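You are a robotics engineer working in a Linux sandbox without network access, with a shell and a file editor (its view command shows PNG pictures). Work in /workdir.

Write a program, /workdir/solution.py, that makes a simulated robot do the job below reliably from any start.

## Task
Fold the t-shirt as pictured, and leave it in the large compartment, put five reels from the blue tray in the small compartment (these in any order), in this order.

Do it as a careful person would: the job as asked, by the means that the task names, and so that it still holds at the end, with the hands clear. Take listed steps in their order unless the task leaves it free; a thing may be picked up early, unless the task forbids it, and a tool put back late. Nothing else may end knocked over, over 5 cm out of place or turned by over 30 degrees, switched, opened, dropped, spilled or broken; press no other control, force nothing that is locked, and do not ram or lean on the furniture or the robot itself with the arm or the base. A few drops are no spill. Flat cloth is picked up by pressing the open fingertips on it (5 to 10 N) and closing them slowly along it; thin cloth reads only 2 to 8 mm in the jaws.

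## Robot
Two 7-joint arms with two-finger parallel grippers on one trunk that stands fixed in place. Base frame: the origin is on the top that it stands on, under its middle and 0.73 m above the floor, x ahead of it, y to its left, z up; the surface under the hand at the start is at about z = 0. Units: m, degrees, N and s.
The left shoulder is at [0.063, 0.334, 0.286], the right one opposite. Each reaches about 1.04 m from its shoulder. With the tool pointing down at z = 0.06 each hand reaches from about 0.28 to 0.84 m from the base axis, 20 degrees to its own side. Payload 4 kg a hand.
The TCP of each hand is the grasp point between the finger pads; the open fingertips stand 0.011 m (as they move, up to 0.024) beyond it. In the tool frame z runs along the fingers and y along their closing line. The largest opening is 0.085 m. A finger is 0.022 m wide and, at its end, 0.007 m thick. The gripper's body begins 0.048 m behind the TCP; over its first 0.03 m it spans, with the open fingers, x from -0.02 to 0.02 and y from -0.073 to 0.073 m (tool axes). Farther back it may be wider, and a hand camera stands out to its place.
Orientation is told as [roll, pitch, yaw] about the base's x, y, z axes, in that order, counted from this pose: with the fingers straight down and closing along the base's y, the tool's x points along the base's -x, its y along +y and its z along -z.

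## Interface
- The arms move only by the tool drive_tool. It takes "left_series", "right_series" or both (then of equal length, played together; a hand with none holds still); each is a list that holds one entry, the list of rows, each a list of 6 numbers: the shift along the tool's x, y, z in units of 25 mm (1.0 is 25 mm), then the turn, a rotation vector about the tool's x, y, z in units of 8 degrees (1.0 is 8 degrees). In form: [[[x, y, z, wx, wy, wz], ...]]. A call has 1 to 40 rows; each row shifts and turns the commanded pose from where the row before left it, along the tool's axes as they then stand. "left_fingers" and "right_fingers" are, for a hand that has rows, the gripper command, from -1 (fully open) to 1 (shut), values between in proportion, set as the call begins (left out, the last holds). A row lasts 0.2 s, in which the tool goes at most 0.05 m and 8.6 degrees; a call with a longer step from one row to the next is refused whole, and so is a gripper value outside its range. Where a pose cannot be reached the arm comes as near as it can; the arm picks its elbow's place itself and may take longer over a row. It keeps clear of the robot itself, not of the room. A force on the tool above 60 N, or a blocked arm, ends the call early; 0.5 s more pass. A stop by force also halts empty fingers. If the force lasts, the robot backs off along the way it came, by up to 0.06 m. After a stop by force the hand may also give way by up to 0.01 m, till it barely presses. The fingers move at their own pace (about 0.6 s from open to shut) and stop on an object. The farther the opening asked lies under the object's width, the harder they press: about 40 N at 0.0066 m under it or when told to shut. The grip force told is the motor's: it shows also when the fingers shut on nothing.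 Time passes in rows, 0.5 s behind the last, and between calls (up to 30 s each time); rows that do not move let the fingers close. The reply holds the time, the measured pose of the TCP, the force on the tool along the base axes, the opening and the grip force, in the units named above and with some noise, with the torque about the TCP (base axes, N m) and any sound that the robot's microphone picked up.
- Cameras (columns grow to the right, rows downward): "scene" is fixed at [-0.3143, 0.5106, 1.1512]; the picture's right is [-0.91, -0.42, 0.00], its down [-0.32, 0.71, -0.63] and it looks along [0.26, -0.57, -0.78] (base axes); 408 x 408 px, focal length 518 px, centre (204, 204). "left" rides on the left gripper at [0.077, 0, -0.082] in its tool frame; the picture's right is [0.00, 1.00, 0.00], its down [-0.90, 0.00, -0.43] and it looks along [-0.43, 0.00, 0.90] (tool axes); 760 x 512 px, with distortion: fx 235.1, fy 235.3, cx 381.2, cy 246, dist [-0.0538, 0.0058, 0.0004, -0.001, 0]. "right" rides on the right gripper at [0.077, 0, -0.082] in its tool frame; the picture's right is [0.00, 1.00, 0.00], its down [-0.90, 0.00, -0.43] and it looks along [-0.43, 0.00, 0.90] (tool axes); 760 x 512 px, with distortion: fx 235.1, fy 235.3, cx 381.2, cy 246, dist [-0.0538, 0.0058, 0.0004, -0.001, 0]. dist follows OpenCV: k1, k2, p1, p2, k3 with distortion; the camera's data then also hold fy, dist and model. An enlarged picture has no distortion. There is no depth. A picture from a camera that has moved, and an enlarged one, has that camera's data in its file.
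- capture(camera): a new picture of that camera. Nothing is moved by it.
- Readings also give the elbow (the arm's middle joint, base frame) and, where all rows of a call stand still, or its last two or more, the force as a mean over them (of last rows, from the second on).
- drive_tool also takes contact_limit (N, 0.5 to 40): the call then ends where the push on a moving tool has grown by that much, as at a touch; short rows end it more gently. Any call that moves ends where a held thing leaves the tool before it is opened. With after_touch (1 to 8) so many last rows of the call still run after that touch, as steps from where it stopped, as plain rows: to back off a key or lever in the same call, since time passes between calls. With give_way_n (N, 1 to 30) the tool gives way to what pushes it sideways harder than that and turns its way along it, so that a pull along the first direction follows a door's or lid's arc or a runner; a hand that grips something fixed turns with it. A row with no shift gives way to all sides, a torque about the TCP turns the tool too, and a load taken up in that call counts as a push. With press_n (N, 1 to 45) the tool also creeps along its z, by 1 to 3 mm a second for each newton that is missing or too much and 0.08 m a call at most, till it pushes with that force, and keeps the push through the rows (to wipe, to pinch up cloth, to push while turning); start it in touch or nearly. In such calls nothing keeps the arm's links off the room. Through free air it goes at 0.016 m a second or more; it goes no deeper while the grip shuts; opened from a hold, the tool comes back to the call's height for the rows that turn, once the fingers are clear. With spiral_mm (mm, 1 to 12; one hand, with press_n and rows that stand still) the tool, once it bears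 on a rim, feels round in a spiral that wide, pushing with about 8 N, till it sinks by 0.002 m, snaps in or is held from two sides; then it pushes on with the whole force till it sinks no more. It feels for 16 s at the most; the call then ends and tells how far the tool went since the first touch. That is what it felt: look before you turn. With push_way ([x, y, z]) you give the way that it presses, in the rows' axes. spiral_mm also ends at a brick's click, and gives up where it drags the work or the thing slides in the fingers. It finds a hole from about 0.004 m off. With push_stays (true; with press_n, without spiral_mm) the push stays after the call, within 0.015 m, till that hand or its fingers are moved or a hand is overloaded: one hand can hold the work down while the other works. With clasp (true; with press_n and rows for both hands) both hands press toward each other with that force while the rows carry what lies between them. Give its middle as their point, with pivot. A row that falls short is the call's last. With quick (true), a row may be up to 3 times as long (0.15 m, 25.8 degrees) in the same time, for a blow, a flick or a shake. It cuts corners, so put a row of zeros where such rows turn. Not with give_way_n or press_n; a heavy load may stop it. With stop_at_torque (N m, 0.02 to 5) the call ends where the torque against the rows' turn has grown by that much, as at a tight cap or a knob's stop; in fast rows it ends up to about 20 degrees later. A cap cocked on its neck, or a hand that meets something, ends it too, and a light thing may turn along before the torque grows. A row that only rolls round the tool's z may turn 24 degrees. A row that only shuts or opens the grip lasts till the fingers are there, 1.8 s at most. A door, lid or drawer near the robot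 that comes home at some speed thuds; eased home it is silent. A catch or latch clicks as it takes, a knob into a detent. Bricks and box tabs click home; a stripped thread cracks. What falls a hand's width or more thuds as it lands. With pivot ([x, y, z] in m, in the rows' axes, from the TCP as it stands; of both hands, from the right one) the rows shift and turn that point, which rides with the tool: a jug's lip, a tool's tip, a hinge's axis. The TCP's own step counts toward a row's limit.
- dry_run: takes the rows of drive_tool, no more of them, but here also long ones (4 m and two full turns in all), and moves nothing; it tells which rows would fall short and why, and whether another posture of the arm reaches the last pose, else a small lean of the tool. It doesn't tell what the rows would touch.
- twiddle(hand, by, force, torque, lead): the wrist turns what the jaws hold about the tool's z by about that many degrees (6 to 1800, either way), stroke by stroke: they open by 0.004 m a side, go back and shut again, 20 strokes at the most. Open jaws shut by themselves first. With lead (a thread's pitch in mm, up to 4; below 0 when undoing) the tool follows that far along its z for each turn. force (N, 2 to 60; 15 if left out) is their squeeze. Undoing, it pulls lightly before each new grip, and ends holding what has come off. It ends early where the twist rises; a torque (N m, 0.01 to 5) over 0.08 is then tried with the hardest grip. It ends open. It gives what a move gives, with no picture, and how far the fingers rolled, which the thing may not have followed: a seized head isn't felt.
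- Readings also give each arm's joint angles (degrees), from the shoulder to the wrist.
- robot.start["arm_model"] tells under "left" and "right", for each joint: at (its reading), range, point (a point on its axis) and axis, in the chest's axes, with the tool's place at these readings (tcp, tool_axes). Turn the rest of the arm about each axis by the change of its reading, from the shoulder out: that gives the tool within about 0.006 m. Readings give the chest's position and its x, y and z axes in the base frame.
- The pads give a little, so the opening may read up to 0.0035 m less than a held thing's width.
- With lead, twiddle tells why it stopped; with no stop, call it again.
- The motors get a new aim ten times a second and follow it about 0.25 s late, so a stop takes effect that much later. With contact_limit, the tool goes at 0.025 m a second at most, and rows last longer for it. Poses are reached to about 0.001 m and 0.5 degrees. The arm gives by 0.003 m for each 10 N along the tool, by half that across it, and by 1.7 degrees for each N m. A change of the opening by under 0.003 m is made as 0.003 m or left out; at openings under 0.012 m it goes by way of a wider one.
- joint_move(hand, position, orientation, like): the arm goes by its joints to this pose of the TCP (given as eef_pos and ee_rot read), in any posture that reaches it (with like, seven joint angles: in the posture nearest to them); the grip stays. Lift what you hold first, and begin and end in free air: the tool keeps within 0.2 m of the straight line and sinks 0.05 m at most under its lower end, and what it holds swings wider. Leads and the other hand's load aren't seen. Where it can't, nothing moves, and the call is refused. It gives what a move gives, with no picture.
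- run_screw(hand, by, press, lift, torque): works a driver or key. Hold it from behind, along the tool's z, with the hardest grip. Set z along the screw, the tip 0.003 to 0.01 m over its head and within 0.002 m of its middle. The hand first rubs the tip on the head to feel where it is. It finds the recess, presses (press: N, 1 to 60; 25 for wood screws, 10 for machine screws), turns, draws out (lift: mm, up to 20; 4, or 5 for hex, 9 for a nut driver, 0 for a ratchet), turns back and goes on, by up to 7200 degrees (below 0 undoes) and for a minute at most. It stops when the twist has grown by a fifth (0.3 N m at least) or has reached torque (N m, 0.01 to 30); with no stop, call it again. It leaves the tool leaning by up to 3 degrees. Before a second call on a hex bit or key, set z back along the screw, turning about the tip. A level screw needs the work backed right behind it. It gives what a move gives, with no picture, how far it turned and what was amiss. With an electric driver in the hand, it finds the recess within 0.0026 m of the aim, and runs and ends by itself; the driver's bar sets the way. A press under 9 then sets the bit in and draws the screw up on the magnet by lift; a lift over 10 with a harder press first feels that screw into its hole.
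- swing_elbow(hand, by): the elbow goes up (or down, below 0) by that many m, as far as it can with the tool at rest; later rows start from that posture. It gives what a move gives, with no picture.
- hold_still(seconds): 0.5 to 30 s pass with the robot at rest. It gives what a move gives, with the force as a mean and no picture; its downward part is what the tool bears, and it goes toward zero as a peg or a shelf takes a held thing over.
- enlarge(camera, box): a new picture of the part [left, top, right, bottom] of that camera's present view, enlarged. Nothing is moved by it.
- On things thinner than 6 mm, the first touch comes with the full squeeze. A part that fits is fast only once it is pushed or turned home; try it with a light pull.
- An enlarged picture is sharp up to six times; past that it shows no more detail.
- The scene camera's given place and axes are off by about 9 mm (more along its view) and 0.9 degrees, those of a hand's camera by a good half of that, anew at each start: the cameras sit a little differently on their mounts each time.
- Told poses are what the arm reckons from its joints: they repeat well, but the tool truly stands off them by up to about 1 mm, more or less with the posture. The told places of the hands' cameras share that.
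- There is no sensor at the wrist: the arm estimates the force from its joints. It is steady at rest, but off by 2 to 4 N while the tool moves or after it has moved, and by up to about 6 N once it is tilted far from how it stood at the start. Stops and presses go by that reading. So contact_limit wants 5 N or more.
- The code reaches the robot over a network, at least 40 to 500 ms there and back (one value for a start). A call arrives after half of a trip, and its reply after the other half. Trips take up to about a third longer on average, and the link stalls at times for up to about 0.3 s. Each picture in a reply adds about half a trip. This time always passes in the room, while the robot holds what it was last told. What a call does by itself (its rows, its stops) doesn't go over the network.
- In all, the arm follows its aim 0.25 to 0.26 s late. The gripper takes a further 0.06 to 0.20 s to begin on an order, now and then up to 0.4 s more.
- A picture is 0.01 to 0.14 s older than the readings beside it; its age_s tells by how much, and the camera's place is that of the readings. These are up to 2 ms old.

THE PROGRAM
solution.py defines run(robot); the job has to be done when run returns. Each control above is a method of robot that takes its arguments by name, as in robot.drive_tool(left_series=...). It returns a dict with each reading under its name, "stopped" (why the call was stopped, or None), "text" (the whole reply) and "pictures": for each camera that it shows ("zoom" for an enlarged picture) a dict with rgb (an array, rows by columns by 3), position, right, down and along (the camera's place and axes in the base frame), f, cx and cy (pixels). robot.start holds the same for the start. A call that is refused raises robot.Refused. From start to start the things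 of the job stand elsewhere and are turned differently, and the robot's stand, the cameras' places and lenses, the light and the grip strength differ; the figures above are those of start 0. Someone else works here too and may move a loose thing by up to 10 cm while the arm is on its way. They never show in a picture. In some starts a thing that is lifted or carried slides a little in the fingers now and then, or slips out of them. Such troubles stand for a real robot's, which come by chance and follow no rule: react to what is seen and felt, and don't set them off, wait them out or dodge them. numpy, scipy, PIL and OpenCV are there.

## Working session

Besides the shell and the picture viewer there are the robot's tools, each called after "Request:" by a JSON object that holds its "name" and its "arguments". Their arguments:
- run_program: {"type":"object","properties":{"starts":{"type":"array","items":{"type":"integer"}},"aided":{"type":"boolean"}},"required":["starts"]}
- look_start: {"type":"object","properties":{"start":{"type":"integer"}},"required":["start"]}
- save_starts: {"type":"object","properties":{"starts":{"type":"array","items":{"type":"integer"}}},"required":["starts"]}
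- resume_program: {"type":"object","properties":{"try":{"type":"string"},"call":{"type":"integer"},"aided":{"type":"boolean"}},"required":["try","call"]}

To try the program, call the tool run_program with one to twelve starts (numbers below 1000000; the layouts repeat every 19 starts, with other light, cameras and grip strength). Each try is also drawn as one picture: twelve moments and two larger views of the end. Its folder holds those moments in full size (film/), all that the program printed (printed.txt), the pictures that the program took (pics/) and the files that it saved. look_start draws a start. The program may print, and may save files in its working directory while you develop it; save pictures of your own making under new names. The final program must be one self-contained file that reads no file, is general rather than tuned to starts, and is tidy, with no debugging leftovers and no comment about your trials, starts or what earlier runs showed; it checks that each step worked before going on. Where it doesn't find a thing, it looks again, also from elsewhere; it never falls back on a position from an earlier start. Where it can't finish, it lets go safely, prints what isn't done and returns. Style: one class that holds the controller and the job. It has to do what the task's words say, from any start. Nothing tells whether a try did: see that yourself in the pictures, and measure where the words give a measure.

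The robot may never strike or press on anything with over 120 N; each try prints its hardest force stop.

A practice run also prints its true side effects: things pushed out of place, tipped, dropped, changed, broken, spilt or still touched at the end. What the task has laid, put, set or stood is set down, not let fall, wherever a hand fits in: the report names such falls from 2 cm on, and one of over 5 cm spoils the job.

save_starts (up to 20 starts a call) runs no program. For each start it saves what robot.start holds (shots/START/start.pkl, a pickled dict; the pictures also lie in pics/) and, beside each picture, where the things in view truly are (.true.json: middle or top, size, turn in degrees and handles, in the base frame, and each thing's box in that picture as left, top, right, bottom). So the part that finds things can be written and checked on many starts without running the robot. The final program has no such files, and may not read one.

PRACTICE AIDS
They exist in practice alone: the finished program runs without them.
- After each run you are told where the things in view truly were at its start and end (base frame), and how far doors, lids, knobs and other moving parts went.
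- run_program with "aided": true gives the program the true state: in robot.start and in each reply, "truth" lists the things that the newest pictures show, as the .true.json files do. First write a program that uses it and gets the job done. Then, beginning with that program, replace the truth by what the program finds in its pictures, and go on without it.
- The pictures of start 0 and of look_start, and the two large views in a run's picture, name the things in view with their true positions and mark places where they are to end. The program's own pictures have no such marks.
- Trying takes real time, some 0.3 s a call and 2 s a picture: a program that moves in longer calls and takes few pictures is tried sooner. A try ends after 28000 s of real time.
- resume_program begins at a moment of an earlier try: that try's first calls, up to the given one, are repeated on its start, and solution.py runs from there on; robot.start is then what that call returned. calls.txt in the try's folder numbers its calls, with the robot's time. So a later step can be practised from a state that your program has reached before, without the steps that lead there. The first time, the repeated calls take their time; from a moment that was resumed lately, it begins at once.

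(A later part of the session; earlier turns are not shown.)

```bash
        way = way + [self.facing((0.405, y), z, half, angle) for y, z, angle in
                     ((-0.19, 0.46, -45), (-0.22, 0.43, -90), (-0.22, 0.2, -90), (-0.04, 0.016, -90))]
        self.carry(way, 0.22)
        self.release(HANDS, gap=0.04)
        shirt = self.see_shirt()
        pose = settle(shirt, HEM, np.array([0.405, -0.025, -90.0]))[0]
        self.rest()
        self.take_hem(shirt, pose, 0.045, swapped=True)

    @staticmethod
    def lies_flat(shirt, pose):
        """Whether the shirt lies spread face down, where there is room to fold it."""
        pose, share = settle(shirt, WHOLE, pose)
        pattern = np.array(WHOLE, np.float32)
        beyond = max(-cv2.pointPolygonTest(pattern, point, True) for point in own(pose, shirt.border).tolist())
        sleeves = min(extent(shirt, pose, [(0.31, 0.0)], (0, s))[0] for s in (1, -1))
        return (share > 0.74 and beyond < 0.018 and sleeves > 0.185 and print_share(shirt, pose, 0.2, 0.35) < 0.3
                and 0.15 < pose[0] < 0.205 and abs(pose[1] - MIDDLE) < 0.03 and abs(pose[2]) < 7)

    def spread(self):
        """Work the shirt from whatever state it is in until it lies flat. Returns its pose."""
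        by_hem = by_sleeves = 0
        while self.state["time"] < PATIENCE:
            shirt = self.see_shirt()
            pose, share = match(shirt, HEM)
            hem_free = share > 0.85 and abs(pose[2]) < 45 and 0.14 < pose[0] < 0.5
            if hem_free and self.lies_flat(shirt, pose):
                return settle(shirt, WHOLE, pose)[0]
            fits = {side: match(shirt, corners) for side, corners in SHOULDERS.items()}
            side = max(fits, key=lambda s: fits[s][1])
            try:
                if hem_free and by_hem < 3:
                    by_hem += 1
                    self.lay_by_hem(shirt, pose)
                elif fits[side][1] > 0.6 and abs(fits[side][0][2]) > 90 and by_sleeves < 2:
                    by_sleeves += 1
                    self.take_sleeves(shirt, fits[side][0], side)
                    self.lay_between()
                else:
                    by_hem = by_sleeves = 0
                    self.shake_out(shirt)
            except Failed as trouble:
                self.recover(trouble)
        raise Failed("the shirt would not lie flat")

    def recover(self, trouble):
        """Go on after a step with the cloth that did not work out."""
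        print(f"Trying again: {trouble}")
        for _ in range(3):
            try:
                return self.put_down_cloth()
            except Failed:
                continue
        self.let_go()

EOF
cat > src/75_fold.py <<'EOF'
    # ------------------------------------------------------------ folding

    def arc(self, hand, end, z, rise):
        """Poses that swing the fingertips over to a place, as a flap swings about its fold."""
        start, rot = self.tips(hand)[:2], self.pose(hand)[1]
        radius = np.linalg.norm(end - start) / 2
        return [with_tips_at(start + (end - start) * (1 - np.cos(np.pi * t)) / 2,
                             0.004 + rise * radius * np.sin(np.pi * t) + (z - 0.004) * t, rot)
                for t in np.linspace(0, 1, 9)[1:]]

    def fold_side(self, pose, side, other_edge):
        """Fold one side in, then its sleeve. other_edge tells how far out the other side ends.

        The side is taken at the hem and at the armhole; this draws a tucked cuff out from under.
        The sleeve then lies on the flap with its tip over the bench, and is turned in by that tip.
        """
        near, far = HANDS[::-1] if side > 0 else HANDS
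        ahead, inward = heading(pose[2]), -side * heading(pose[2] + 90)
        extra = float(np.clip(PACKET[1] / 2 - other_edge, -0.01, 0.01)) if side > 0 else 0.0

        def spot(x, out):
            return placed(pose, (x, side * out))
        self.rest()
        self.pinch({near: self.fingers_at(near, spot(0.018, 0.152), 0.0, ahead, (-0.28 * (side < 0), 0), True),
                    far: self.fingers_at(far, spot(0.325, 0.152), 0.0, ahead, level=True)}, 0.028)
        arcs = {near: self.arc(near, spot(0.018, 0.038 + 2 * extra), 0.014, 0.85),
                far: self.arc(far, spot(0.325, 0.052 + 2 * extra), 0.016, 0.85)}
        self.move(arcs, 0.12)
        self.check_hold(HANDS)
        self.release([far], 0.008 * inward)
        self.move({far: [self.fingers_at(far, spot(0.29, 0.06), 0.19, ahead)]}, gaps={far: 0.06})
        shirt = shirt_in(self.picture(far), 0.006)
        if shirt is None:
            raise Failed("the sleeve is out of sight")
        tip = tip_near(shirt, spot(0.315, 0.14), -inward, 0.05)
        edge = np.mean(extent(shirt, pose, [(x, 0.0) for x in (0.215, 0.225, 0.235)], (0, -side)))
        crease = (HEM_HALF + PACKET[1] / 2 if side < 0 else PACKET[1]) - edge
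        point = tip + 0.008 * inward - 0.006 * ahead
        self.pinch({far: self.fingers_at(far, point, 0.0, ahead, level=True)}, 0.028)
        self.move({far: self.arc(far, spot(own(pose, point)[0], crease - 0.136), 0.018 + 0.005 * (side > 0), 0.7)}, 0.12)
        self.check_hold(HANDS)
        self.release(HANDS, 0.018 * inward)

    def fold_sides(self, pose):
        """Fold both sides and sleeves in. Returns the measures of the strip."""
        self.fold_side(pose, -1, HEM_HALF)
        shirt = self.see_shirt()
        pose, share = settle(shirt, [(0.0, -0.07)] + LEFT_HALF[:2], pose)
        folded = extent(shirt, pose, [(x, 0.0) for x in np.linspace(0.03, 0.39, 7)], (0, -1))
        if share < 0.8 or np.abs(folded - PACKET[1] / 2).max() > 0.02:
            raise Failed("the first side did not fold straight")
        self.fold_side(pose, 1, np.mean(folded[:4]))
        strip = oblong(self.see_shirt(0.008), pose, LENGTH - 0.01)
        if np.abs(strip.widths - PACKET[1]).max() > 0.02 or abs(strip.far.max() - LENGTH) > 0.02:
            raise Failed("the sides did not fold straight")
        return strip

    @staticmethod
    def abreast(pose, x, z, leans, tilt=0.0):
        """Both hands side by side over the folded shirt, closing along it, their cameras outside.

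        leans tell how far each wrist leans to the left, tilt how far the fingers point ahead.
        """
        ahead, left = at(heading(pose[2]), 0), at(heading(pose[2] + 90), 0)
        poses = {}
        for (hand, s), lean in zip(SIDE.items(), leans):
            rot = turn(left, -tilt) @ tool(turn(ahead, -lean) @ -UP, ahead)
            poses[hand] = with_tips_at(placed(pose, (x, s * 0.067)), z, flip_if(rot, s * rot[:, 0] @ left < 0))
        return poses

    def fold_hem(self, strip):
        """Fold the hem up to the collar. Returns the measures of the packet."""
        pose, leans = strip.pose, (20, 20)
        self.rest()
        self.pinch(self.abreast(pose, 0.007, 0.0, leans), 0.034)
        self.carry([self.abreast(pose, x, z, leans) for x, z in
                    ((0.015, 0.04), (0.055, 0.15), (0.115, 0.19), (0.17, 0.19))])
        shirt = shirt_in(self.picture("right"), 0.006)
        if shirt is None:
            raise Failed("the collar is out of sight")
        across = np.linspace(0.04, 0.064, 7)
        neck = 0.3 + np.mean([extent(shirt, pose, np.c_[0 * across + 0.3, s * across], (1, 0)).max() for s in (1, -1)])
        left, right = (np.median(extent(shirt, pose, [(neck - d, 0.0) for d in (0.04, 0.06, 0.08)], (0, s)))
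                       for s in (1, -1))
        if not LENGTH - 0.09 < neck < LENGTH + 0.01 or abs(left - right) > 0.04:
            raise Failed("the strip has moved away")
        end = np.r_[placed(pose, (neck - 0.034, (left - right) / 2)), pose[2]]
        self.carry([self.abreast(end, x, z, leans) for x, z in ((-0.11, 0.163), (-0.05, 0.11), (0.0, 0.022))], 0.18)
        self.release(HANDS, 0.02 * heading(pose[2]))
        return self.measure_packet(np.r_[placed(end, (0.03 - PACKET[0], 0.0)), pose[2]])

    def measure_packet(self, guess, z=0.014):
        shirt = self.see_shirt(z)
        packet = oblong(shirt, np.r_[shirt.middle - heading(guess[2]) * PACKET[0] / 2, guess[2]], PACKET[0])
        packet.shirt = shirt
        return packet

    @staticmethod
    def flaws(packet, slack=0.0):
        """What keeps a folded shirt from being the leaflet's neat rectangle."""
        points = own(packet.pose, packet.shirt.border)
        size = np.array([np.median(packet.far), np.median(packet.widths)])
        outside = np.abs(points - (size[0] / 2, 0.0)) - size / 2
        found = []
        if np.abs(size - PACKET).max() > 0.017 + slack or np.abs(np.ptp(points, axis=0) - PACKET).max() > 0.017 + slack:
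            found.append("it is not true to size")
        if outside[:, 1].max() > 0.01 + slack or outside[:, 0].max() > 0.015 + slack:
            found.append("something sticks out")
        return found

    def turn_into_tray(self, packet):
        """Lift the packet by its fold, and lay it the other way up in the large compartment."""
        right_edge = own((0, 0, 0), packet.shirt.border)[:, 1].min()
        self.rest()
        self.slide_tray(np.array([0.305, right_edge - 0.012 - TRAY[1], 0.0]))
        pose, leans = self.measure_packet(packet.pose).pose, (11, -11)
        self.rest()
        self.travel(self.abreast(pose, 0.015, 0.05, leans, 15), dict.fromkeys(HANDS, 0.045), 0.12)
        self.move(together([self.abreast(pose, 0.017, 0.007, leans, 15)]), 0.05)
        self.drive(together([self.abreast(pose, 0.024, 0.005, leans, 15)]), 0.02, gaps=dict.fromkeys(HANDS, 0))
        self.check_hold(HANDS)
        self.carry([self.abreast(pose, x, z, leans, tilt) for x, z, tilt in
                    ((0.04, 0.08, 10), (0.08, 0.17, 0), (0.1, 0.245, 0))])
        tray = self.place["kit tray"]
        large = np.r_[placed(tray, (LARGE, 0.0)), tray[2]]
        self.carry([self.abreast(large, -0.12, 0.245, leans)], 0.15, rest=3)
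        self.carry([self.abreast(large, x, z, leans, tilt) for x, z, tilt in
                    ((-0.12, 0.195, 0), (-0.062, 0.163, 0), (0.015, 0.094, -4), (0.068, 0.02, -7))], 0.15)
        self.release(HANDS, 0.02 * heading(tray[2]), 0.025)

    def pack_shirt(self):
        """Spread, fold and stow the shirt, beginning anew while the result is not neat.

        Returns what is still amiss with it.
        """
        while True:
            pose = self.spread()
            last = self.state["time"] > PATIENCE - 400
            try:
                packet = self.fold_hem(self.fold_sides(pose))
                if self.flaws(packet, 0.02 if last else 0.004):
                    raise Failed("the packet is not neat: " + ", ".join(self.flaws(packet)))
                self.turn_into_tray(packet)
                self.rest()
                self.slide_tray(np.array([0.37, MIDDLE - 0.005, 0.0]))
                flaws = self.inspect()
                if not flaws or last:
                    return flaws
                raise Failed("the shirt in the tray is not neat: " + ", ".join(flaws))
            except Failed as trouble:
                self.recover(trouble)
                self.clear_middle()

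    def inspect(self):
        """Look at the shirt in the large compartment. Returns what is amiss."""
        tray = self.place["kit tray"]
        packet = self.measure_packet(tray, 0.018)
        flaws = self.flaws(packet)
        if print_share(packet.shirt, packet.pose, 0.05, 0.2) < 0.6:
            flaws.append("its print is not on top")
        if np.any(np.abs(own(tray, packet.shirt.border) - (LARGE, 0.0)) > (0.137, 0.116)):
            flaws.append("it lies over the compartment's wall")
        return flaws

    def clear_middle(self):
        """Make room to spread the shirt again: take it out of the kit tray, and put that back."""
        if self.place["kit tray"][1] < -0.5:
            return
        shirt = self.see_shirt()
        if np.any(np.all(np.abs(own(self.place["kit tray"], shirt.border)) < np.add(TRAY[:2], 0.02), axis=1)):
            for _ in range(4):
                try:
                    hand = self.first_hold(shirt)
                    self.draw_out(hand)
                    self.release([hand], gap=0.04)
                    break
                except Failed as trouble:
                    self.recover(trouble)
                    shirt = self.see_shirt()
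        self.rest()
        self.slide_tray(self.home["kit tray"])

EOF
cat > src/80_reels.py <<'EOF'
    # ------------------------------------------------------------ the reels

    def in_small(self, xy):
        x, y = own(self.place["kit tray"], xy)
        return abs(x - SMALL) < 0.03 and abs(y) < 0.105

    def find_reel(self):
        """Look for a reel that is not in the small compartment yet, from one place after another."""
        for x, y, z, lean in ((0.23, 0.1, 0.22, -0.3), (0.42, 0.12, 0.25, 0.0), (0.42, MIDDLE, 0.25, 0.0),
                              (0.25, MIDDLE, 0.25, -0.3)):
            self.travel({"left": self.easy("left", [x, y, z], (0, 1), (-1, 0), (lean, 0))}, {"left": OPEN}, 0.15)
            loose = [reel for reel in reels_in(self.picture("left"), (0.0, 0.63, -0.45, 0.39)) if not self.in_small(reel)]
            if loose:
                return loose
        return []

    def slot_pose(self, grip, reel, slot):
        """The pose that holds a reel, gripped like this, at a place along the small compartment."""
        tray = self.place["kit tray"]
        spin = turn(UP, tray[2] - 90 - bearing(np.cross(grip[1][:, 1], -UP) * -1.0))
        return at(placed(tray, (SMALL, slot)), 0) + spin @ (grip[0] - at(reel, 0)), spin @ grip[1]

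    def reel_grip(self, reel, slots):
        """The easiest grip for a reel, and the one of these slots that suits it."""
        options = []
        for angle in range(0, 360, 10):
            rot = self.easy("left", at(reel, 0.035), heading(angle + 90), heading(angle), level=True)[1]
            lean = abs(rot[2, 0])
            position = at(reel, 0.02) - (TIPS - 0.002 - (0.011 - 0.008 * lean) / -rot[2, 2]) * rot[:, 2]
            wrist = position - WRIST * rot[:, 2]
            if abs((angle - bearing(wrist[:2] - self.base("left")) + 180) % 360 - 180) > 155:
                continue
            parts = position + np.array([[0.077, 0, -0.082], [0, 0.06, -0.06], [0, -0.06, -0.06]]) @ rot.T
            room = min(np.linalg.norm(parts[:, :2] - post, axis=1).min() for post in ((0, 0), self.base("left")))
            for slot in slots:
                there = self.slot_pose((position, rot), reel, slot)
                strain = self.strain("left", position, rot[:, 2]) + self.strain("left", there[0], there[1][:, 2])
                cost = (2 * lean + 0.7 * max(-rot[2, 0], 0) + 50 * strain + 30 * max(0.1 - room, 0)
                        + 50 * max(-wall_room(position, rot), 0) + 0.002 * abs((angle + 270) % 360 - 180) - 0.2 * slot)
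                options.append((cost, (position, rot), slot))
        return min(options, key=lambda option: option[0])[1:]

    def pick_reel(self, reel, slots):
        """Take up the reel that was seen here. Returns its place, the grip and its slot, or None."""
        for _ in range(3):
            grip, slot = self.reel_grip(reel, slots)
            self.travel({"left": raised(grip, 0.085)}, {"left": 0.056}, 0.13)
            area = (reel[0] - 0.14, reel[0] + 0.14, reel[1] - 0.14, reel[1] + 0.14)
            seen = [r for r in reels_in(self.picture("left"), area) if not self.in_small(r)]
            if not seen:
                return None
            before, reel = reel, min(seen, key=lambda r: np.linalg.norm(r - reel))
            if np.linalg.norm(reel - before) < 0.012:
                break
        else:
            return None
        grip = (grip[0] + at(reel - before, 0), grip[1])
        self.move({"left": [raised(grip, 0.03)]}, 0.15)
        if not self.drive({"left": [grip]}, contact_limit=8):
            self.jaws({"left": 0})
        if self.holds("left") and abs(self.gap("left") - REEL) < 0.005:
            return reel, (self.pose("left")[0], grip[1]), slot
        self.jaws({"left": 0.056})
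        self.move({"left": [raised(grip, 0.085)]})
        return None

    def place_reel(self, reel, grip, slot):
        """Carry the reel low over the bench, and set it down in its slot."""
        self.move({"left": [raised(grip, 0.05)]}, 0.15)
        for _ in range(3):
            there = self.slot_pose(grip, reel, slot)
            halfway = at((0.27, 0.03), grip[0][2] + 0.05)
            turned = self.best_way("left", halfway, there[1], False)[0]
            self.move({"left": [turned, raised(there, 0.06)]}, 0.2, 40)
            if self.confirm(KIT_TRAY, "left") or self.spot(KIT_TRAY, [self.picture("left")]):
                break
            self.move({"left": [raised(there, 0.2)]})
            if not self.spot(KIT_TRAY, [self.picture("left")]):
                self.travel({"right": self.easy("right", [0.3, -0.42, 0.33], (0, 1), (1, 0), (0.3, 0.2))}, height=0.33)
                self.spot(KIT_TRAY, [self.picture("right")])
                self.rest("right")
        else:
            raise Failed("the kit tray was not found")
        there = self.slot_pose(grip, reel, slot)
        self.move({"left": [raised(there, 0.06), raised(there, 0.025)]}, 0.1)
        if self.drive({"left": [raised(there, 0.0005)]}, contact_limit=8) and self.pose("left")[0][2] > there[0][2] + 0.012:
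            raise Failed("the reel does not go down into the compartment")
        self.jaws({"left": REEL + 0.011})
        self.move({"left": [raised(there, 0.07)]}, 0.12)

    def stowed_reels(self):
        """Look into the small compartment. Returns how far along it each reel stands."""
        tray = self.place["kit tray"]
        x, y = placed(tray, (SMALL, 0.0))
        self.travel({"left": self.easy("left", [x + 0.05, y, 0.2], (0, 1), (-1, 0), (-0.2, 0))}, {"left": OPEN}, 0.15)
        cam = self.picture("left")
        pose = refine(KIT_TRAY, [cam], tray)
        if pose is None:
            self.look_for(KIT_TRAY, tray[1])
        else:
            self.place["kit tray"] = pose
        return [own(self.place["kit tray"], reel)[1] for reel in reels_in(cam, (x - 0.15, x + 0.15, y - 0.25, y + 0.25))
                if self.in_small(reel)]

    def pack_reels(self):
        """Move the reels into the small compartment. Returns how many stand there."""
        self.rest()
        stowed, loose = [], []
        for _ in range(16):
            slots = [y for y in np.linspace(-0.085, 0.085, 5) if all(abs(y - other) > REEL + 0.002 for other in stowed)]
            loose = loose or self.find_reel()
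            if not slots or not loose:
                break
            loose.sort(key=lambda reel: np.linalg.norm(reel - self.base("left")))
            try:
                picked = self.pick_reel(loose.pop(0), slots)
                if picked:
                    self.place_reel(*picked)
                    stowed.append(picked[2])
                else:
                    loose = []
            except Failed as trouble:
                print(f"Trying again: {trouble}")
                self.let_go()
                loose = []
            if not loose:
                stowed = self.stowed_reels()
                if len(stowed) == 5:
                    break
        return len(stowed)

EOF
cat > src/90_job.py <<'EOF'
    # ------------------------------------------------------------ the job

    def let_go(self):
        """Set down what the hands hold where they are, and lift them off."""
        for hand in HANDS:
            if self.holds(hand):
                position = self.pose(hand)[0]
                if position[2] > 0.12:
                    self.drive({hand: [at(position, 0.12)]}, 0.1)
                self.drive({hand: [at(position, TIPS + 0.004)]}, contact_limit=8)
        self.jaws({hand: min(self.gap(hand) + 0.02, OPEN) for hand in HANDS})
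        self.drive({hand: [raised(self.pose(hand), 0.08)] for hand in HANDS}, 0.1)

    def attempt(self, what, step):
        """Run a step. If it fails, let go, tell what is not done, and return False."""
        try:
            step()
            return True
        except Failed as trouble:
            print(f"Not done: {what} ({trouble}).")
            try:
                self.let_go()
            except Failed:
                print("The hands could not be lifted off.")
            return False

    def stow_shirt(self):
        flaws = self.pack_shirt()
        if flaws:
            print("Not done: the shirt is in the tray, but " + ", and ".join(flaws) + ".")

    def stow_reels(self):
        count = self.pack_reels()
        if count < 5:
            raise Failed(f"only {count} of them are there")

    def return_tray(self):
        self.rest()
        self.slide_tray(self.home["kit tray"])

    def work(self):
        if not (self.attempt("finding the things", self.survey)
                and self.attempt("moving the leaflet aside", self.park_leaflet)
                and self.attempt("folding the shirt into the large compartment", self.stow_shirt)
                and self.attempt("putting five reels into the small compartment", self.stow_reels)):
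            print("The job is not finished.")
        if "kit tray" in self.home:
            self.attempt("putting the kit tray back", self.return_tray)
        if "leaflet" in self.home:
            self.attempt("putting the leaflet back", self.return_leaflet)
        self.attempt("taking the hands away", self.rest)


def run(robot):
    Packer(robot).work()
EOF
python3 - <<'EOF'
p='/workdir/src/00_head.py'; s=open(p).read()
s=s.replace('''

class Failed''','''HAND_OVER = np.array([0.448, -0.54, 0.0])   # where the leaflet goes from one hand to the other
PARKED = np.array([0.448, -0.97, 0.0])      # and where it waits
PATIENCE = 1700                     # no new attempt on the shirt begins after so many seconds


class Failed''')
open(p,'w').write(s)
p='/workdir/src/55_posture.py'; s=open(p).read()
if not s.endswith('\n\n'): open(p,'a').write('\n')
EOF
python3 -c "
from dev import *
print(len(build().split('\n')))
for st in range(19):
    T=[]
    for c in('scene','left','right'): T+=json.load(open(f'shots/{st}/pics/000_{c}.true.json'))['things']
    k=[t for t in T if t['name']=='kit tray']
    if k:
        P=placed(np.r_[k[0]['centre'][:2],k[0]['yaw']+90],[[TRAY[0],TRAY[1]],[TRAY[0],-TRAY[1]]]); print(st,P.round(3).tolist(),end=' ')
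    k=[t for t in T if t['name']=='blue tray']
    if k:
        P=placed(np.r_[k[0]['centre'][:2],k[0]['yaw']+90],[[.11,-.075],[-.11,-.075]]); print('blue',P.round(3).tolist(),end=' ')
    print()
"
```

```text
1514
0 [[0.329, -0.476], [0.321, -0.711]] 
1 [[0.431, -0.51], [0.39, -0.742]] 
2 [[0.352, -0.484], [0.319, -0.717]] 
3 [[0.353, -0.394], [0.386, -0.627]] blue [[0.225, 0.068], [0.011, 0.121]] 
4 [[0.383, -0.474], [0.383, -0.71]] blue [[0.273, 0.072], [0.053, 0.072]] 
5 [[0.34, -0.408], [0.36, -0.643]] blue [[0.218, 0.082], [0.001, 0.116]] 
6 [[0.374, -0.485], [0.349, -0.718]] blue [[0.25, 0.017], [0.059, 0.127]] 
7 [[0.404, -0.494], [0.399, -0.729]] 
8 [[0.377, -0.448], [0.365, -0.683]] blue [[0.27, 0.052], [0.05, 0.056]] 
blue [[0.327, 0.083], [0.11, 0.114]] 
blue [[0.301, 0.033], [0.11, 0.143]] 
11 [[0.365, -0.449], [0.406, -0.681]] 
blue [[0.314, 0.062], [0.099, 0.108]] 
13 [[0.411, -0.509], [0.37, -0.741]] 
14 [[0.373, -0.501], [0.357, -0.736]] 


17 [[0.381, -0.43], [0.414, -0.663]] 
18 [[0.38, -0.442], [0.425, -0.672]] 
```

```bash
cd /workdir && ls && ls src && wc -l src/*.py && cat dev.py && cat show.sh
```

```text
__pycache__
dev.py
exp1.py
exp10.py
exp2.py
exp3.py
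exp4.py
exp5.py
exp6.py
exp7.py
exp8.py
exp9.py
kin.py
lib.py
mont.py
old
pics
runs
shots
show.sh
solution.py
src
start0
t2.py
t_cal.py
t_find.py
t_rect.py
t_shirt.py
w
00_head.py
10_view.py
12_mount.py
14_find.py
16_shirt.py
50_motion.py
55_posture.py
60_look.py
65_rigid.py
70_spread.py
75_fold.py
80_reels.py
90_job.py
  159 src/00_head.py
   66 src/10_view.py
   42 src/12_mount.py
  104 src/14_find.py
  123 src/16_shirt.py
  170 src/50_motion.py
   74 src/55_posture.py
   85 src/60_look.py
  100 src/65_rigid.py
  222 src/70_spread.py
  182 src/75_fold.py
  131 src/80_reels.py
   55 src/90_job.py
 1513 total
import sys,os,time,glob,pickle,json
import numpy as np, cv2
def build(root='/workdir/src'):
    return ''.join(open(f).read() for f in sorted(glob.glob(root+'/*.py')))
exec(compile(build(),'built','exec'),globals())
def save(p,im): cv2.imwrite(p,np.ascontiguousarray(im[...,::-1] if im.ndim==3 else im))
def load(p):
    c=json.load(open(p.replace('.png','.json')))
    for k in('position','right','down','along'): c[k]=np.array(c[k])
    c['rgb']=cv2.imread(p)[...,::-1].copy(); return c
def ortho(c,x0=-0.1,x1=0.7,y0=-0.8,y1=0.45,res=0.002,z=0):
    X,Y=np.meshgrid(np.arange(x1,x0,-res),np.arange(y1,y0,-res),indexing='ij')
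    uv=project(c,np.stack([X,Y,np.full_like(X,z)],-1)).astype(np.float32)
    return cv2.remap(c['rgb'],uv[...,0],uv[...,1],cv2.INTER_CUBIC)
def grid(im,x1=0.7,y1=0.45,res=0.002,step=0.1):
    im=im.copy()
    for k in np.arange(-2,2,step):
        r=int(round((x1-k)/res)); c=int(round((y1-k)/res))
        if 0<=r<im.shape[0]: im[r,::6]=(0,0,255); cv2.putText(im,f'{k:.2f}',(2,r-2),0,0.35,(0,0,255),1)
        if 0<=c<im.shape[1]: im[::6,c]=(0,0,255); cv2.putText(im,f'{k:.2f}',(c+2,10),0,0.35,(0,0,255),1)
    return im
def runno():
    import re; return int(re.search(r'runs/(\d+)',os.getcwd()).group(1))
def stno():
    import re; return int(re.search(r'start(\d+)',os.getcwd()).group(1))
def truth0(name,st=None):
    st=stno() if st is None else st
    for c in('scene','left','right'):
        for t in json.load(open(f'/workdir/shots/{st%19}/pics/000_{c}.true.json'))['things']:
            if name in t['name']: return t
class Dev(Packer):
    def __init__(s,robot):
        s.logf=open('log.txt','w',buffering=1); s.n=0; s.t0=time.time(); s.truth=robot.start.get('truth'); s.ns=0
        for name in ('drive_tool','capture','enlarge','joint_move','hold_still','swing_elbow','dry_run'): pass
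        if 'arm_model' not in robot.start:
            s.log('keys',list(robot.start)); z=pickle.load(open(f'/workdir/shots/{stno()%19}/start.pkl','rb')); robot.start['arm_model']=z['arm_model']
        super().__init__(robot)
    if not hasattr(Packer,'setup'):
        def setup(s): pass
    def log(s,*a): print(*a,file=s.logf)
    def call(s,name,**k):
        t=time.time(); t1=s.state['time']; r=super().call(name,**k); s.n+=1
        hs=[h for h in HANDS if h+'_series' in k or k.get('hand')==h]
        for h in hs:
            s.log(f"#{s.n} {r['time']:.0f}s {h[0]} {(np.array(r[h+'_eef_pos'])*1000).round().astype(int).tolist()} {[int(round(a)) for a in r[h+'_ee_rot']]} F{[int(round(f)) for f in r[h+'_wrist_force']]} g{r[h+'_finger_gap']*1000:.1f} {r[h+'_finger_force']:.0f} q{[int(a) for a in r[h+'_joint angles']]}".replace(', ',','), (r['stopped'] or '')[:60])
        ex=[l for l in r['text'].split('\n') if not l.startswith(('left','right','time','chest','stopped')) and 'so far' not in l]
        if ex: s.log('   !!',ex)
        return r
    def cap(s,cam,box=None):
        r=s.robot.capture(camera=cam) if box is None else s.robot.enlarge(camera=cam,box=box); s.n+=1
        if r.get('truth') is not None: s.truth=r['truth']; s.shirt()
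        return list(r['pictures'].values())[0]
    def shirt(s):
        for t in s.truth or []:
            if 'shirt' in t['name']:
                m=lambda a:str((np.array(a)*1000).round().astype(int).tolist()).replace(', ',',')
                l=f"   S top {m(t['top_z'])} own {m(t['own_corners'])} neck {m(t['neck'])} open {t['lies_open']}"
                if l!=getattr(s,'last',''): s.log(l)
                s.last=l; return t
    def snap(s,name,im):
        s.ns+=1; save(f'd{s.ns:02d}_{name}.png',im)
#!/bin/bash
# compact log of the newest run(s)
for R in $(ls -d /workdir/runs/* | tail -${1:-1}); do echo $R; sed 's/ q\[[^]]*\]//' $R/log.txt | cut -c1-200; tail -3 $R/printed.txt; done
```

```bash
cd /workdir && cat src/00_head.py src/10_view.py src/12_mount.py src/14_find.py
```

```text
"""Spread and fold a t-shirt, lay it in the kit tray, then move five reels into the tray."""
from types import SimpleNamespace

import cv2
import numpy as np
from scipy import ndimage
from scipy.optimize import least_squares
from scipy.spatial import cKDTree
from scipy.spatial.transform import Rotation

HANDS = ("left", "right")
SIDE = {"left": 1.0, "right": -1.0}
DOWN = np.diag([-1.0, 1.0, -1.0])   # tool axes with the fingers straight down
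UP = np.array([0.0, 0.0, 1.0])
UPPER_ARM, FOREARM = 0.421, 0.314
WRIST = 0.31                        # from the wrist joint to the TCP
OPEN = 0.085                        # largest opening of the jaws
WALL = 0.65                         # x of the wall behind the bench
TIPS = 0.0243                       # from the TCP to the closed fingertips
MIDDLE = -0.15                      # y of the strip of bench on which both hands work
PANEL_HALF, PANEL_LEAN = 0.21, 30.0  # half the leaflet's width, and how far it leans back
TRAY = (0.1775, 0.1175, 0.022)      # the kit tray: half its length, half its width, its height
FLOOR = 0.004                       # height of the trays' floors
LARGE, SMALL = 0.039, -0.137        # middles of the compartments along the kit tray
REEL, REEL_TOP = 0.033, 0.026       # a reel's width, and the height of its top in a tray
HAND_OVER = np.array([0.448, -0.54, 0.0])   # where the leaflet goes from one hand to the other
PARKED = np.array([0.448, -0.97, 0.0])      # and where it waits
PATIENCE = 1700                     # no new attempt on the shirt begins after so many seconds


class Failed(Exception):
    """A step did not work out."""


# ---------------------------------------------------------------- geometry

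def unit(v):
    v = np.asarray(v, float)
    return v / max(np.linalg.norm(v), 1e-12)


def at(xy, z):
    return np.array([xy[0], xy[1], z], float)


def heading(degrees):
    return np.array([np.cos(np.radians(degrees)), np.sin(np.radians(degrees))])


def bearing(v):
    return float(np.degrees(np.arctan2(v[1], v[0])))


def left_of(v):
    return np.array([-v[1], v[0]], float)


def turn(axis, degrees):
    """Rotation matrix about a unit axis."""
    x, y, z = axis
    k = np.array([[0, -z, y], [z, 0, -x], [-y, x, 0]])
    a = np.radians(degrees)
    return np.eye(3) + np.sin(a) * k + (1 - np.cos(a)) * k @ k


def placed(pose, points):
    """Points (flat or with height) of a thing's own frame in the base frame, for its pose (x, y, turn)."""
    points = np.asarray(points, float)
    size = points.shape[-1]
    return points @ turn(UP, pose[2])[:size, :size].T + at(pose, 0)[:size]


def own(pose, points):
    """Flat points of the base frame in a thing's own frame."""
    return (np.asarray(points, float) - pose[:2]) @ turn(UP, pose[2])[:2, :2]


def rpy(roll=0.0, pitch=0.0, yaw=0.0):
    return Rotation.from_euler("xyz", [roll, pitch, yaw], degrees=True).as_matrix() @ DOWN


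def tool(along, closing):
    """Tool axes from the way the fingers point and their closing line."""
    z = unit(along)
    y = np.asarray(closing, float)
    y = unit(y - z * (y @ z))
    return np.column_stack([np.cross(y, z), y, z])


def rotvec(matrix):
    return Rotation.from_matrix(matrix).as_rotvec()


def tip_length(gap):
    """How far the fingertips stand beyond the TCP at this opening."""
    return float(np.interp(gap, [0.0, 0.02, 0.043, 0.06, 0.075, OPEN],
                           [0.0243, 0.0238, 0.0217, 0.0187, 0.0148, 0.011]))


def wall_room(tcp, rot):
    """Room (m) left between the wall and the gripper with its camera."""
    parts = [([0.077, 0, -0.082], 0.04), ([0, 0.05, -0.06], 0.028), ([0, -0.05, -0.06], 0.028),
             ([0, 0, -WRIST], 0.055)]
    return min(WALL - (tcp + rot @ centre)[0] - radius for centre, radius in parts)


def flip_if(rot, wrong):
    """The same grip with the camera on the other side, if it is on the wrong one."""
    return rot @ turn(UP, 180) if wrong else rot


def with_tips_at(xy, z, rot):
    """The pose that has the closed fingertips at this place."""
    return at(xy, z) - TIPS * rot[:, 2], rot


def raised(pose, by):
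    return pose[0] + by * UP, pose[1]


def together(steps):
    """The paths of the hands from a list of steps, each of which has a pose for every hand."""
    return {hand: [step[hand] for step in steps] for hand in steps[0]}


def project(cam, points):
    """Pixels of points given in the base frame."""
    d = np.asarray(points, float) - cam["position"]
    depth = np.maximum(d @ cam["along"], 1e-4)
    x, y = d @ cam["right"] / depth, d @ cam["down"] / depth
    if cam.get("dist") is not None:
        k1, k2, p1, p2, k3 = cam["dist"]
        r2 = np.minimum(x * x + y * y, 9.0)
        g = 1 + r2 * (k1 + r2 * (k2 + r2 * k3))
        x, y = (x * g + 2 * p1 * x * y + p2 * (r2 + 2 * x * x),
                y * g + p1 * (r2 + 2 * y * y) + 2 * p2 * x * y)
    return np.stack([cam["cx"] + cam["f"] * x, cam["cy"] + cam.get("fy", cam["f"]) * y], -1)


def rays(cam, pixels):
    """Lines of sight of pixels, in the base frame."""
    pixels = np.asarray(pixels, float)
    x0 = (pixels[..., 0] - cam["cx"]) / cam["f"]
    y0 = (pixels[..., 1] - cam["cy"]) / cam.get("fy", cam["f"])
    x, y = x0, y0
    if cam.get("dist") is not None:
        k1, k2, p1, p2, k3 = cam["dist"]
        for _ in range(10):
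            r2 = x * x + y * y
            g = 1 + r2 * (k1 + r2 * (k2 + r2 * k3))
            x, y = ((x0 - 2 * p1 * x * y - p2 * (r2 + 2 * x * x)) / g,
                    (y0 - p1 * (r2 + 2 * y * y) - 2 * p2 * x * y) / g)
    return x[..., None] * cam["right"] + y[..., None] * cam["down"] + cam["along"]


def on_plane(cam, pixels, z=0.0):
    d = rays(cam, pixels)
    return cam["position"] + d * ((z - cam["position"][2]) / d[..., 2])[..., None]


# ---------------------------------------------------------------- pictures

def chroma(rgb, blur):
    """Log red/green and log blue/green: nearly the same in light and in shade."""
    log = np.log(cv2.GaussianBlur(rgb.astype(np.float32), (0, 0), blur) + 4)
    return np.dstack([log[..., 0] - log[..., 1], log[..., 2] - log[..., 1]])


def disc(radius):
    return cv2.getStructuringElement(cv2.MORPH_ELLIPSE, (2 * int(radius) + 1,) * 2)


def opened(mask, radius):
    return cv2.morphologyEx(mask.astype(np.uint8), cv2.MORPH_OPEN, disc(radius)) > 0


def closed(mask, radius):
    return cv2.morphologyEx(mask.astype(np.uint8), cv2.MORPH_CLOSE, disc(radius)) > 0


def largest(mask):
    count, labels, stats, _ = cv2.connectedComponentsWithStats(mask.astype(np.uint8))
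    return labels == 1 + np.argmax(stats[1:, cv2.CC_STAT_AREA]) if count > 1 else mask.astype(bool)


def free_of_gripper(cam):
    """The part of a hand camera's picture that its own gripper leaves free."""
    rows, columns = np.mgrid[:cam["rgb"].shape[0], :cam["rgb"].shape[1]]
    x, y = (columns - cam["cx"]) / cam["f"], (rows - cam["cy"]) / cam["f"]
    brightest = cv2.GaussianBlur(cam["rgb"].max(-1), (0, 0), 1.5)
    gripper = (y > 0.13 + 0.55 * np.maximum(np.abs(x) - 0.6, 0)) & (brightest < 0.5 * np.median(brightest))
    return cv2.dilate(gripper.astype(np.uint8), disc(0.035 * cam["f"])) == 0


def lookup(cam, image, points, order=0):
    """An image's values at points of the room; nan where the camera does not see them."""
    pixels = project(cam, points)
    image = np.where(cam["free"], image, np.nan).astype(np.float32)
    return ndimage.map_coordinates(image, [pixels[..., 1], pixels[..., 0]], order=order, cval=np.nan)


def top_view(cam, area, z, res=0.001):
    """A picture redrawn as seen from straight above, on the level plane at height z."""
    x, y = np.meshgrid(np.arange(area[1], area[0], -res), np.arange(area[3], area[2], -res), indexing="ij")
    pixels = project(cam, np.dstack([x, y, np.full_like(x, z)])).astype(np.float32)
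    rgb = cv2.remap(cam["rgb"], pixels, None, cv2.INTER_CUBIC, borderMode=cv2.BORDER_REPLICATE)
    return SimpleNamespace(
        rgb=rgb, res=res, corner=np.array([area[1], area[3]]), xy=np.dstack([x, y]),
        seen=cv2.remap(cam["free"].astype(np.uint8), pixels, None, cv2.INTER_NEAREST) > 0,
        light=cv2.GaussianBlur(rgb.astype(np.float32).mean(-1), (0, 0), 1.0),
        tint=chroma(rgb, 1.2) - cam.get("wood", 0.0))


def sample(view, image, xy):
    """The values of one of a top view's images at flat points."""
    cells = np.moveaxis((view.corner - np.asarray(xy, float)) / view.res, -1, 0)
    return ndimage.map_coordinates(image.astype(np.float32), cells, order=1)


def wood_colour(cam):
    """The bench's chroma as this camera sees it."""
    view = top_view(cam, (0.05, 0.6, -0.75, 0.35), 0.0, 0.004)
    colours = view.tint[view.seen & (view.light > 50)]
    return np.median(colours[colours[:, 1] < np.percentile(colours[:, 1], 40)], axis=0)


def remounted(cam, offset):
    """A camera's data with its mount shifted (m) and turned (rad) along its own axes."""
    axes = np.column_stack([cam["right"], cam["down"], cam["along"]])
    right, down, along = (axes @ Rotation.from_rotvec(offset[3:]).as_matrix()).T
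    return dict(cam, position=cam["position"] + axes @ offset[:3], right=right, down=down, along=along)


def mount_offsets(pictures):
    """How the hand cameras truly sit: the offsets that let the sight lines of like spots meet."""
    sift, spots = cv2.SIFT_create(2500, contrastThreshold=0.02, enable_precise_upscale=True), []
    for hand, cam in pictures:
        gray = cv2.cvtColor(cam["rgb"], cv2.COLOR_RGB2GRAY)
        points, looks = sift.detectAndCompute(gray, cam["free"].astype(np.uint8))
        axes = np.column_stack([cam["right"], cam["down"], cam["along"]])
        lines = rays(cam, [point.pt for point in points]) @ axes
        spots.append((lines / np.linalg.norm(lines, axis=1, keepdims=True), looks))
    pairs = []
    for i, j in zip(*np.triu_indices(len(pictures), 1)):
        found = cv2.BFMatcher().knnMatch(spots[i][1], spots[j][1], k=2)
        index = np.array([(a.queryIdx, a.trainIdx) for a, b in found if a.distance < 0.75 * b.distance])
        if len(index) >= 8:
            pairs.append((i, j, spots[i][0][index[:, 0]], spots[j][0][index[:, 1]]))
    usual = np.tile([0.004] * 3 + [0.007] * 3, 2)

    def misses(offsets):
        cams = [remounted(cam, offsets.reshape(2, 6)[HANDS.index(hand)]) for hand, cam in pictures]
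        angles = [np.zeros(0)]
        for i, j, a, b in pairs:
            a, b = (d @ np.array([cams[k][axis] for axis in ("right", "down", "along")]) for k, d in ((i, a), (j, b)))
            span = cams[j]["position"] - cams[i]["position"]
            n, m = np.cross(span, a), np.cross(span, b)
            angles.append(np.sum(n * b, axis=1) / np.sqrt(np.sum(n * n + m * m, axis=1) + 1e-9))
        return np.concatenate(angles)

    offsets = np.zeros(12)
    for gate in (0.05, 0.015, 0.006, 0.004):
        good = np.abs(misses(offsets)) < gate
        offsets = least_squares(lambda o: np.r_[misses(o)[good] * 2 / gate, 0.5 * o / usual], offsets,
                                loss="soft_l1", x_scale=usual).x
    return dict(zip(HANDS, offsets.reshape(2, 6)))


# ---------------------------------------------------------------- finding the rigid things
# A thing's model lies in its own frame (x ahead, y to the left). Its spots are points of a known
# colour. Its edges are its borders with the bench: the way inward, the line that shows from
# within, and the line that shows from without.

def on_panel(y, up):
    """A point on the leaflet's sloping face; its own frame begins in the middle of its foot."""
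    return np.array([up * np.sin(np.radians(PANEL_LEAN)), y, up * np.cos(np.radians(PANEL_LEAN))])


LEAFLET = SimpleNamespace(
    name="leaflet",
    spots={"bench": [(-0.015, y, 0) for y in np.linspace(-0.2, 0.2, 7)] + [(0.005, y, 0) for y in (-0.23, 0.23) * 3],
           "pale": [on_panel(y, up) for y in np.linspace(-0.195, 0.195, 7) for up in (0.015, 0.1)],
           "pink": [on_panel(y, up) for y in (-0.138, 0.0, 0.138) for up in (0.2, 0.22)]},
    edges=[(on_panel(0, 1), *[[(0, -0.205, 0), (0, 0.205, 0)]] * 2)]
    + [((0, -s, 0), [on_panel(s * PANEL_HALF, 0.005), on_panel(s * PANEL_HALF, 0.2)],
        [(0.005, s * PANEL_HALF, 0), (0.18, s * PANEL_HALF, 0)]) for s in (-1, 1)])

KIT_TRAY = SimpleNamespace(
    name="kit tray",
    spots={kind: [(a * (TRAY[0] + out), b * (TRAY[1] + out), z) for a in (-1, -0.5, 0, 0.5, 1) for b in (-1, 0, 1)
                  if 1 in (abs(a), abs(b))] for kind, out, z in (("bench", 0.02, 0.005), ("pale", -0.01, 0.015))},
    edges=[((-s, 0, 0), *[[(s * TRAY[0], y, z) for y in (-0.1, 0.1)] for z in (TRAY[2], 0)]) for s in (-1, 1)]
    + [((0, -s, 0), *[[(x, s * TRAY[1], z) for x in (-0.16, 0.16)] for z in (TRAY[2], 0)]) for s in (-1, 1)])


def paleness(cam):
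    """About 0 on the wooden and on the green bench, 0.2 on white, grey and cream."""
    red, blue = np.moveaxis(cam["tint"], -1, 0)
    return np.minimum(np.minimum(blue, 0.2), np.maximum(2.0 * (red + 0.31), 0.0))


def search(thing, cams):
    """The pose on the bench at which a thing's spots fit best, and how well (1 at best)."""
    x, y = np.meshgrid(np.arange(0.05, 0.56, 0.015), np.arange(-1.05, 0.25, 0.015))
    shifts = np.stack([x, y, 0 * x], -1).reshape(-1, 1, 3)
    turns = np.arange(-42, 43, 6)
    score = np.zeros((len(turns), len(shifts)))
    for kind, spots in thing.spots.items():
        total, count = 0.0, 0.0
        for cam in cams:
            pale, red = paleness(cam) > 0.08, cam["tint"][..., 0] > 0.03
            match = {"bench": ~pale, "pale": pale & ~red, "pink": pale & red}[kind]
            values = lookup(cam, match, np.array([placed((0, 0, a), spots) + shifts for a in turns]))
            total, count = total + np.nansum(values, -1), count + np.isfinite(values).sum(-1)
        score += total / (count + 0.1 * len(spots)) / len(thing.spots)
    i, j = np.unravel_index(np.argmax(score), score.shape)
    return np.r_[shifts[j, 0, :2], turns[i]], score[i, j]


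def edge_sightings(thing, cam, pose, reach):
    """Sight lines to the thing's borders in a picture, each with the model's point and tangent."""
    steps, image = np.arange(-reach - 0.004, reach + 0.0041, 0.001), paleness(cam)
    for inward, within, without in thing.edges:
        way = turn(UP, pose[2]) @ inward
        start, end = np.array(within if (cam["position"] - placed(pose, within[0])) @ way > 0 else without)
        points = np.linspace(start, end, int(np.linalg.norm(end - start) / 0.008))
        values = lookup(cam, image, placed(pose, points)[:, None] + steps[:, None] * way, 1)
        rises = values[:, 8:] + values[:, 6:-2] - values[:, 2:-6] - values[:, :-8]
        for point, rise in zip(points, rises):
            if np.isfinite(rise).all() and rise.max() > 0.1:
                peak = np.maximum(rise - 0.7 * rise.max(), 0) * (np.abs(np.arange(len(rise)) - rise.argmax()) < 6)
                spot = placed(pose, point) + way * (peak @ steps[4:-4] / peak.sum())
                yield cam["position"], unit(spot - cam["position"]), point, unit(end - start)


def refine(thing, cams, pose):
    """The pose nearby that lays a thing's edges on those in the pictures; None if they aren't there."""
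    for reach in (0.024, 0.012, 0.006):
        sightings = [s for cam in cams for s in edge_sightings(thing, cam, pose, reach)]
        if len(sightings) < 12:
            return None
        eye, line, point, tangent = map(np.array, zip(*sightings))

        def misses(p):
            normal = np.cross(line, tangent @ turn(UP, p[2]).T)
            return np.sum((placed(p, point) - eye) * normal, 1) / np.linalg.norm(normal, axis=1)
        pose = least_squares(lambda p, guess: np.r_[misses(p), (p - guess) * [0.02, 0.02, 1e-4]], pose, args=(pose,),
                             loss="cauchy", f_scale=reach / 5, x_scale=[1, 1, 300]).x
    across = np.abs(tangent[np.abs(misses(pose)) < 0.003, 1]) > 0.7
    return pose if min(across.sum(), (~across).sum()) >= 6 and len(across) >= 20 else None


def reels_in(cam, area):
    """The middles of the reels that stand upright in the area: red discs with a pale rim."""
    view = top_view(cam, area, REEL_TOP)
    red = np.clip(view.tint[..., 0] - 1.2 * np.maximum(view.tint[..., 1] - 0.25, 0), 0, 0.6)
    light = np.log(view.light + 4)
    rows, columns = np.mgrid[-18:19, -18:19]
    radius, angle = np.hypot(rows, columns), np.degrees(np.arctan2(rows, columns)) % 360

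    def ring(image, inner, outer, part=True):
        kernel = ((radius >= inner) & (radius < outer) & part).astype(np.float32)
        return cv2.filter2D(image.astype(np.float32), -1, kernel / kernel.sum())
    face = ring(red, 4, 12)
    rims = np.array([face - ring(red, 14, 17, part) + ring(light, 14, 16.5, part) - ring(light, 5, 12)
                     for part in (angle // 60 == k for k in range(6))])
    score = rims.mean(0)
    peaks = ((score == cv2.dilate(score, disc(20))) & (score > 0.35) & (rims.min(0) > 0.18) & (face > 0.3)
             & (ring(view.seen, 0, 17) > 0.9))
    return list(view.xy[peaks])
```

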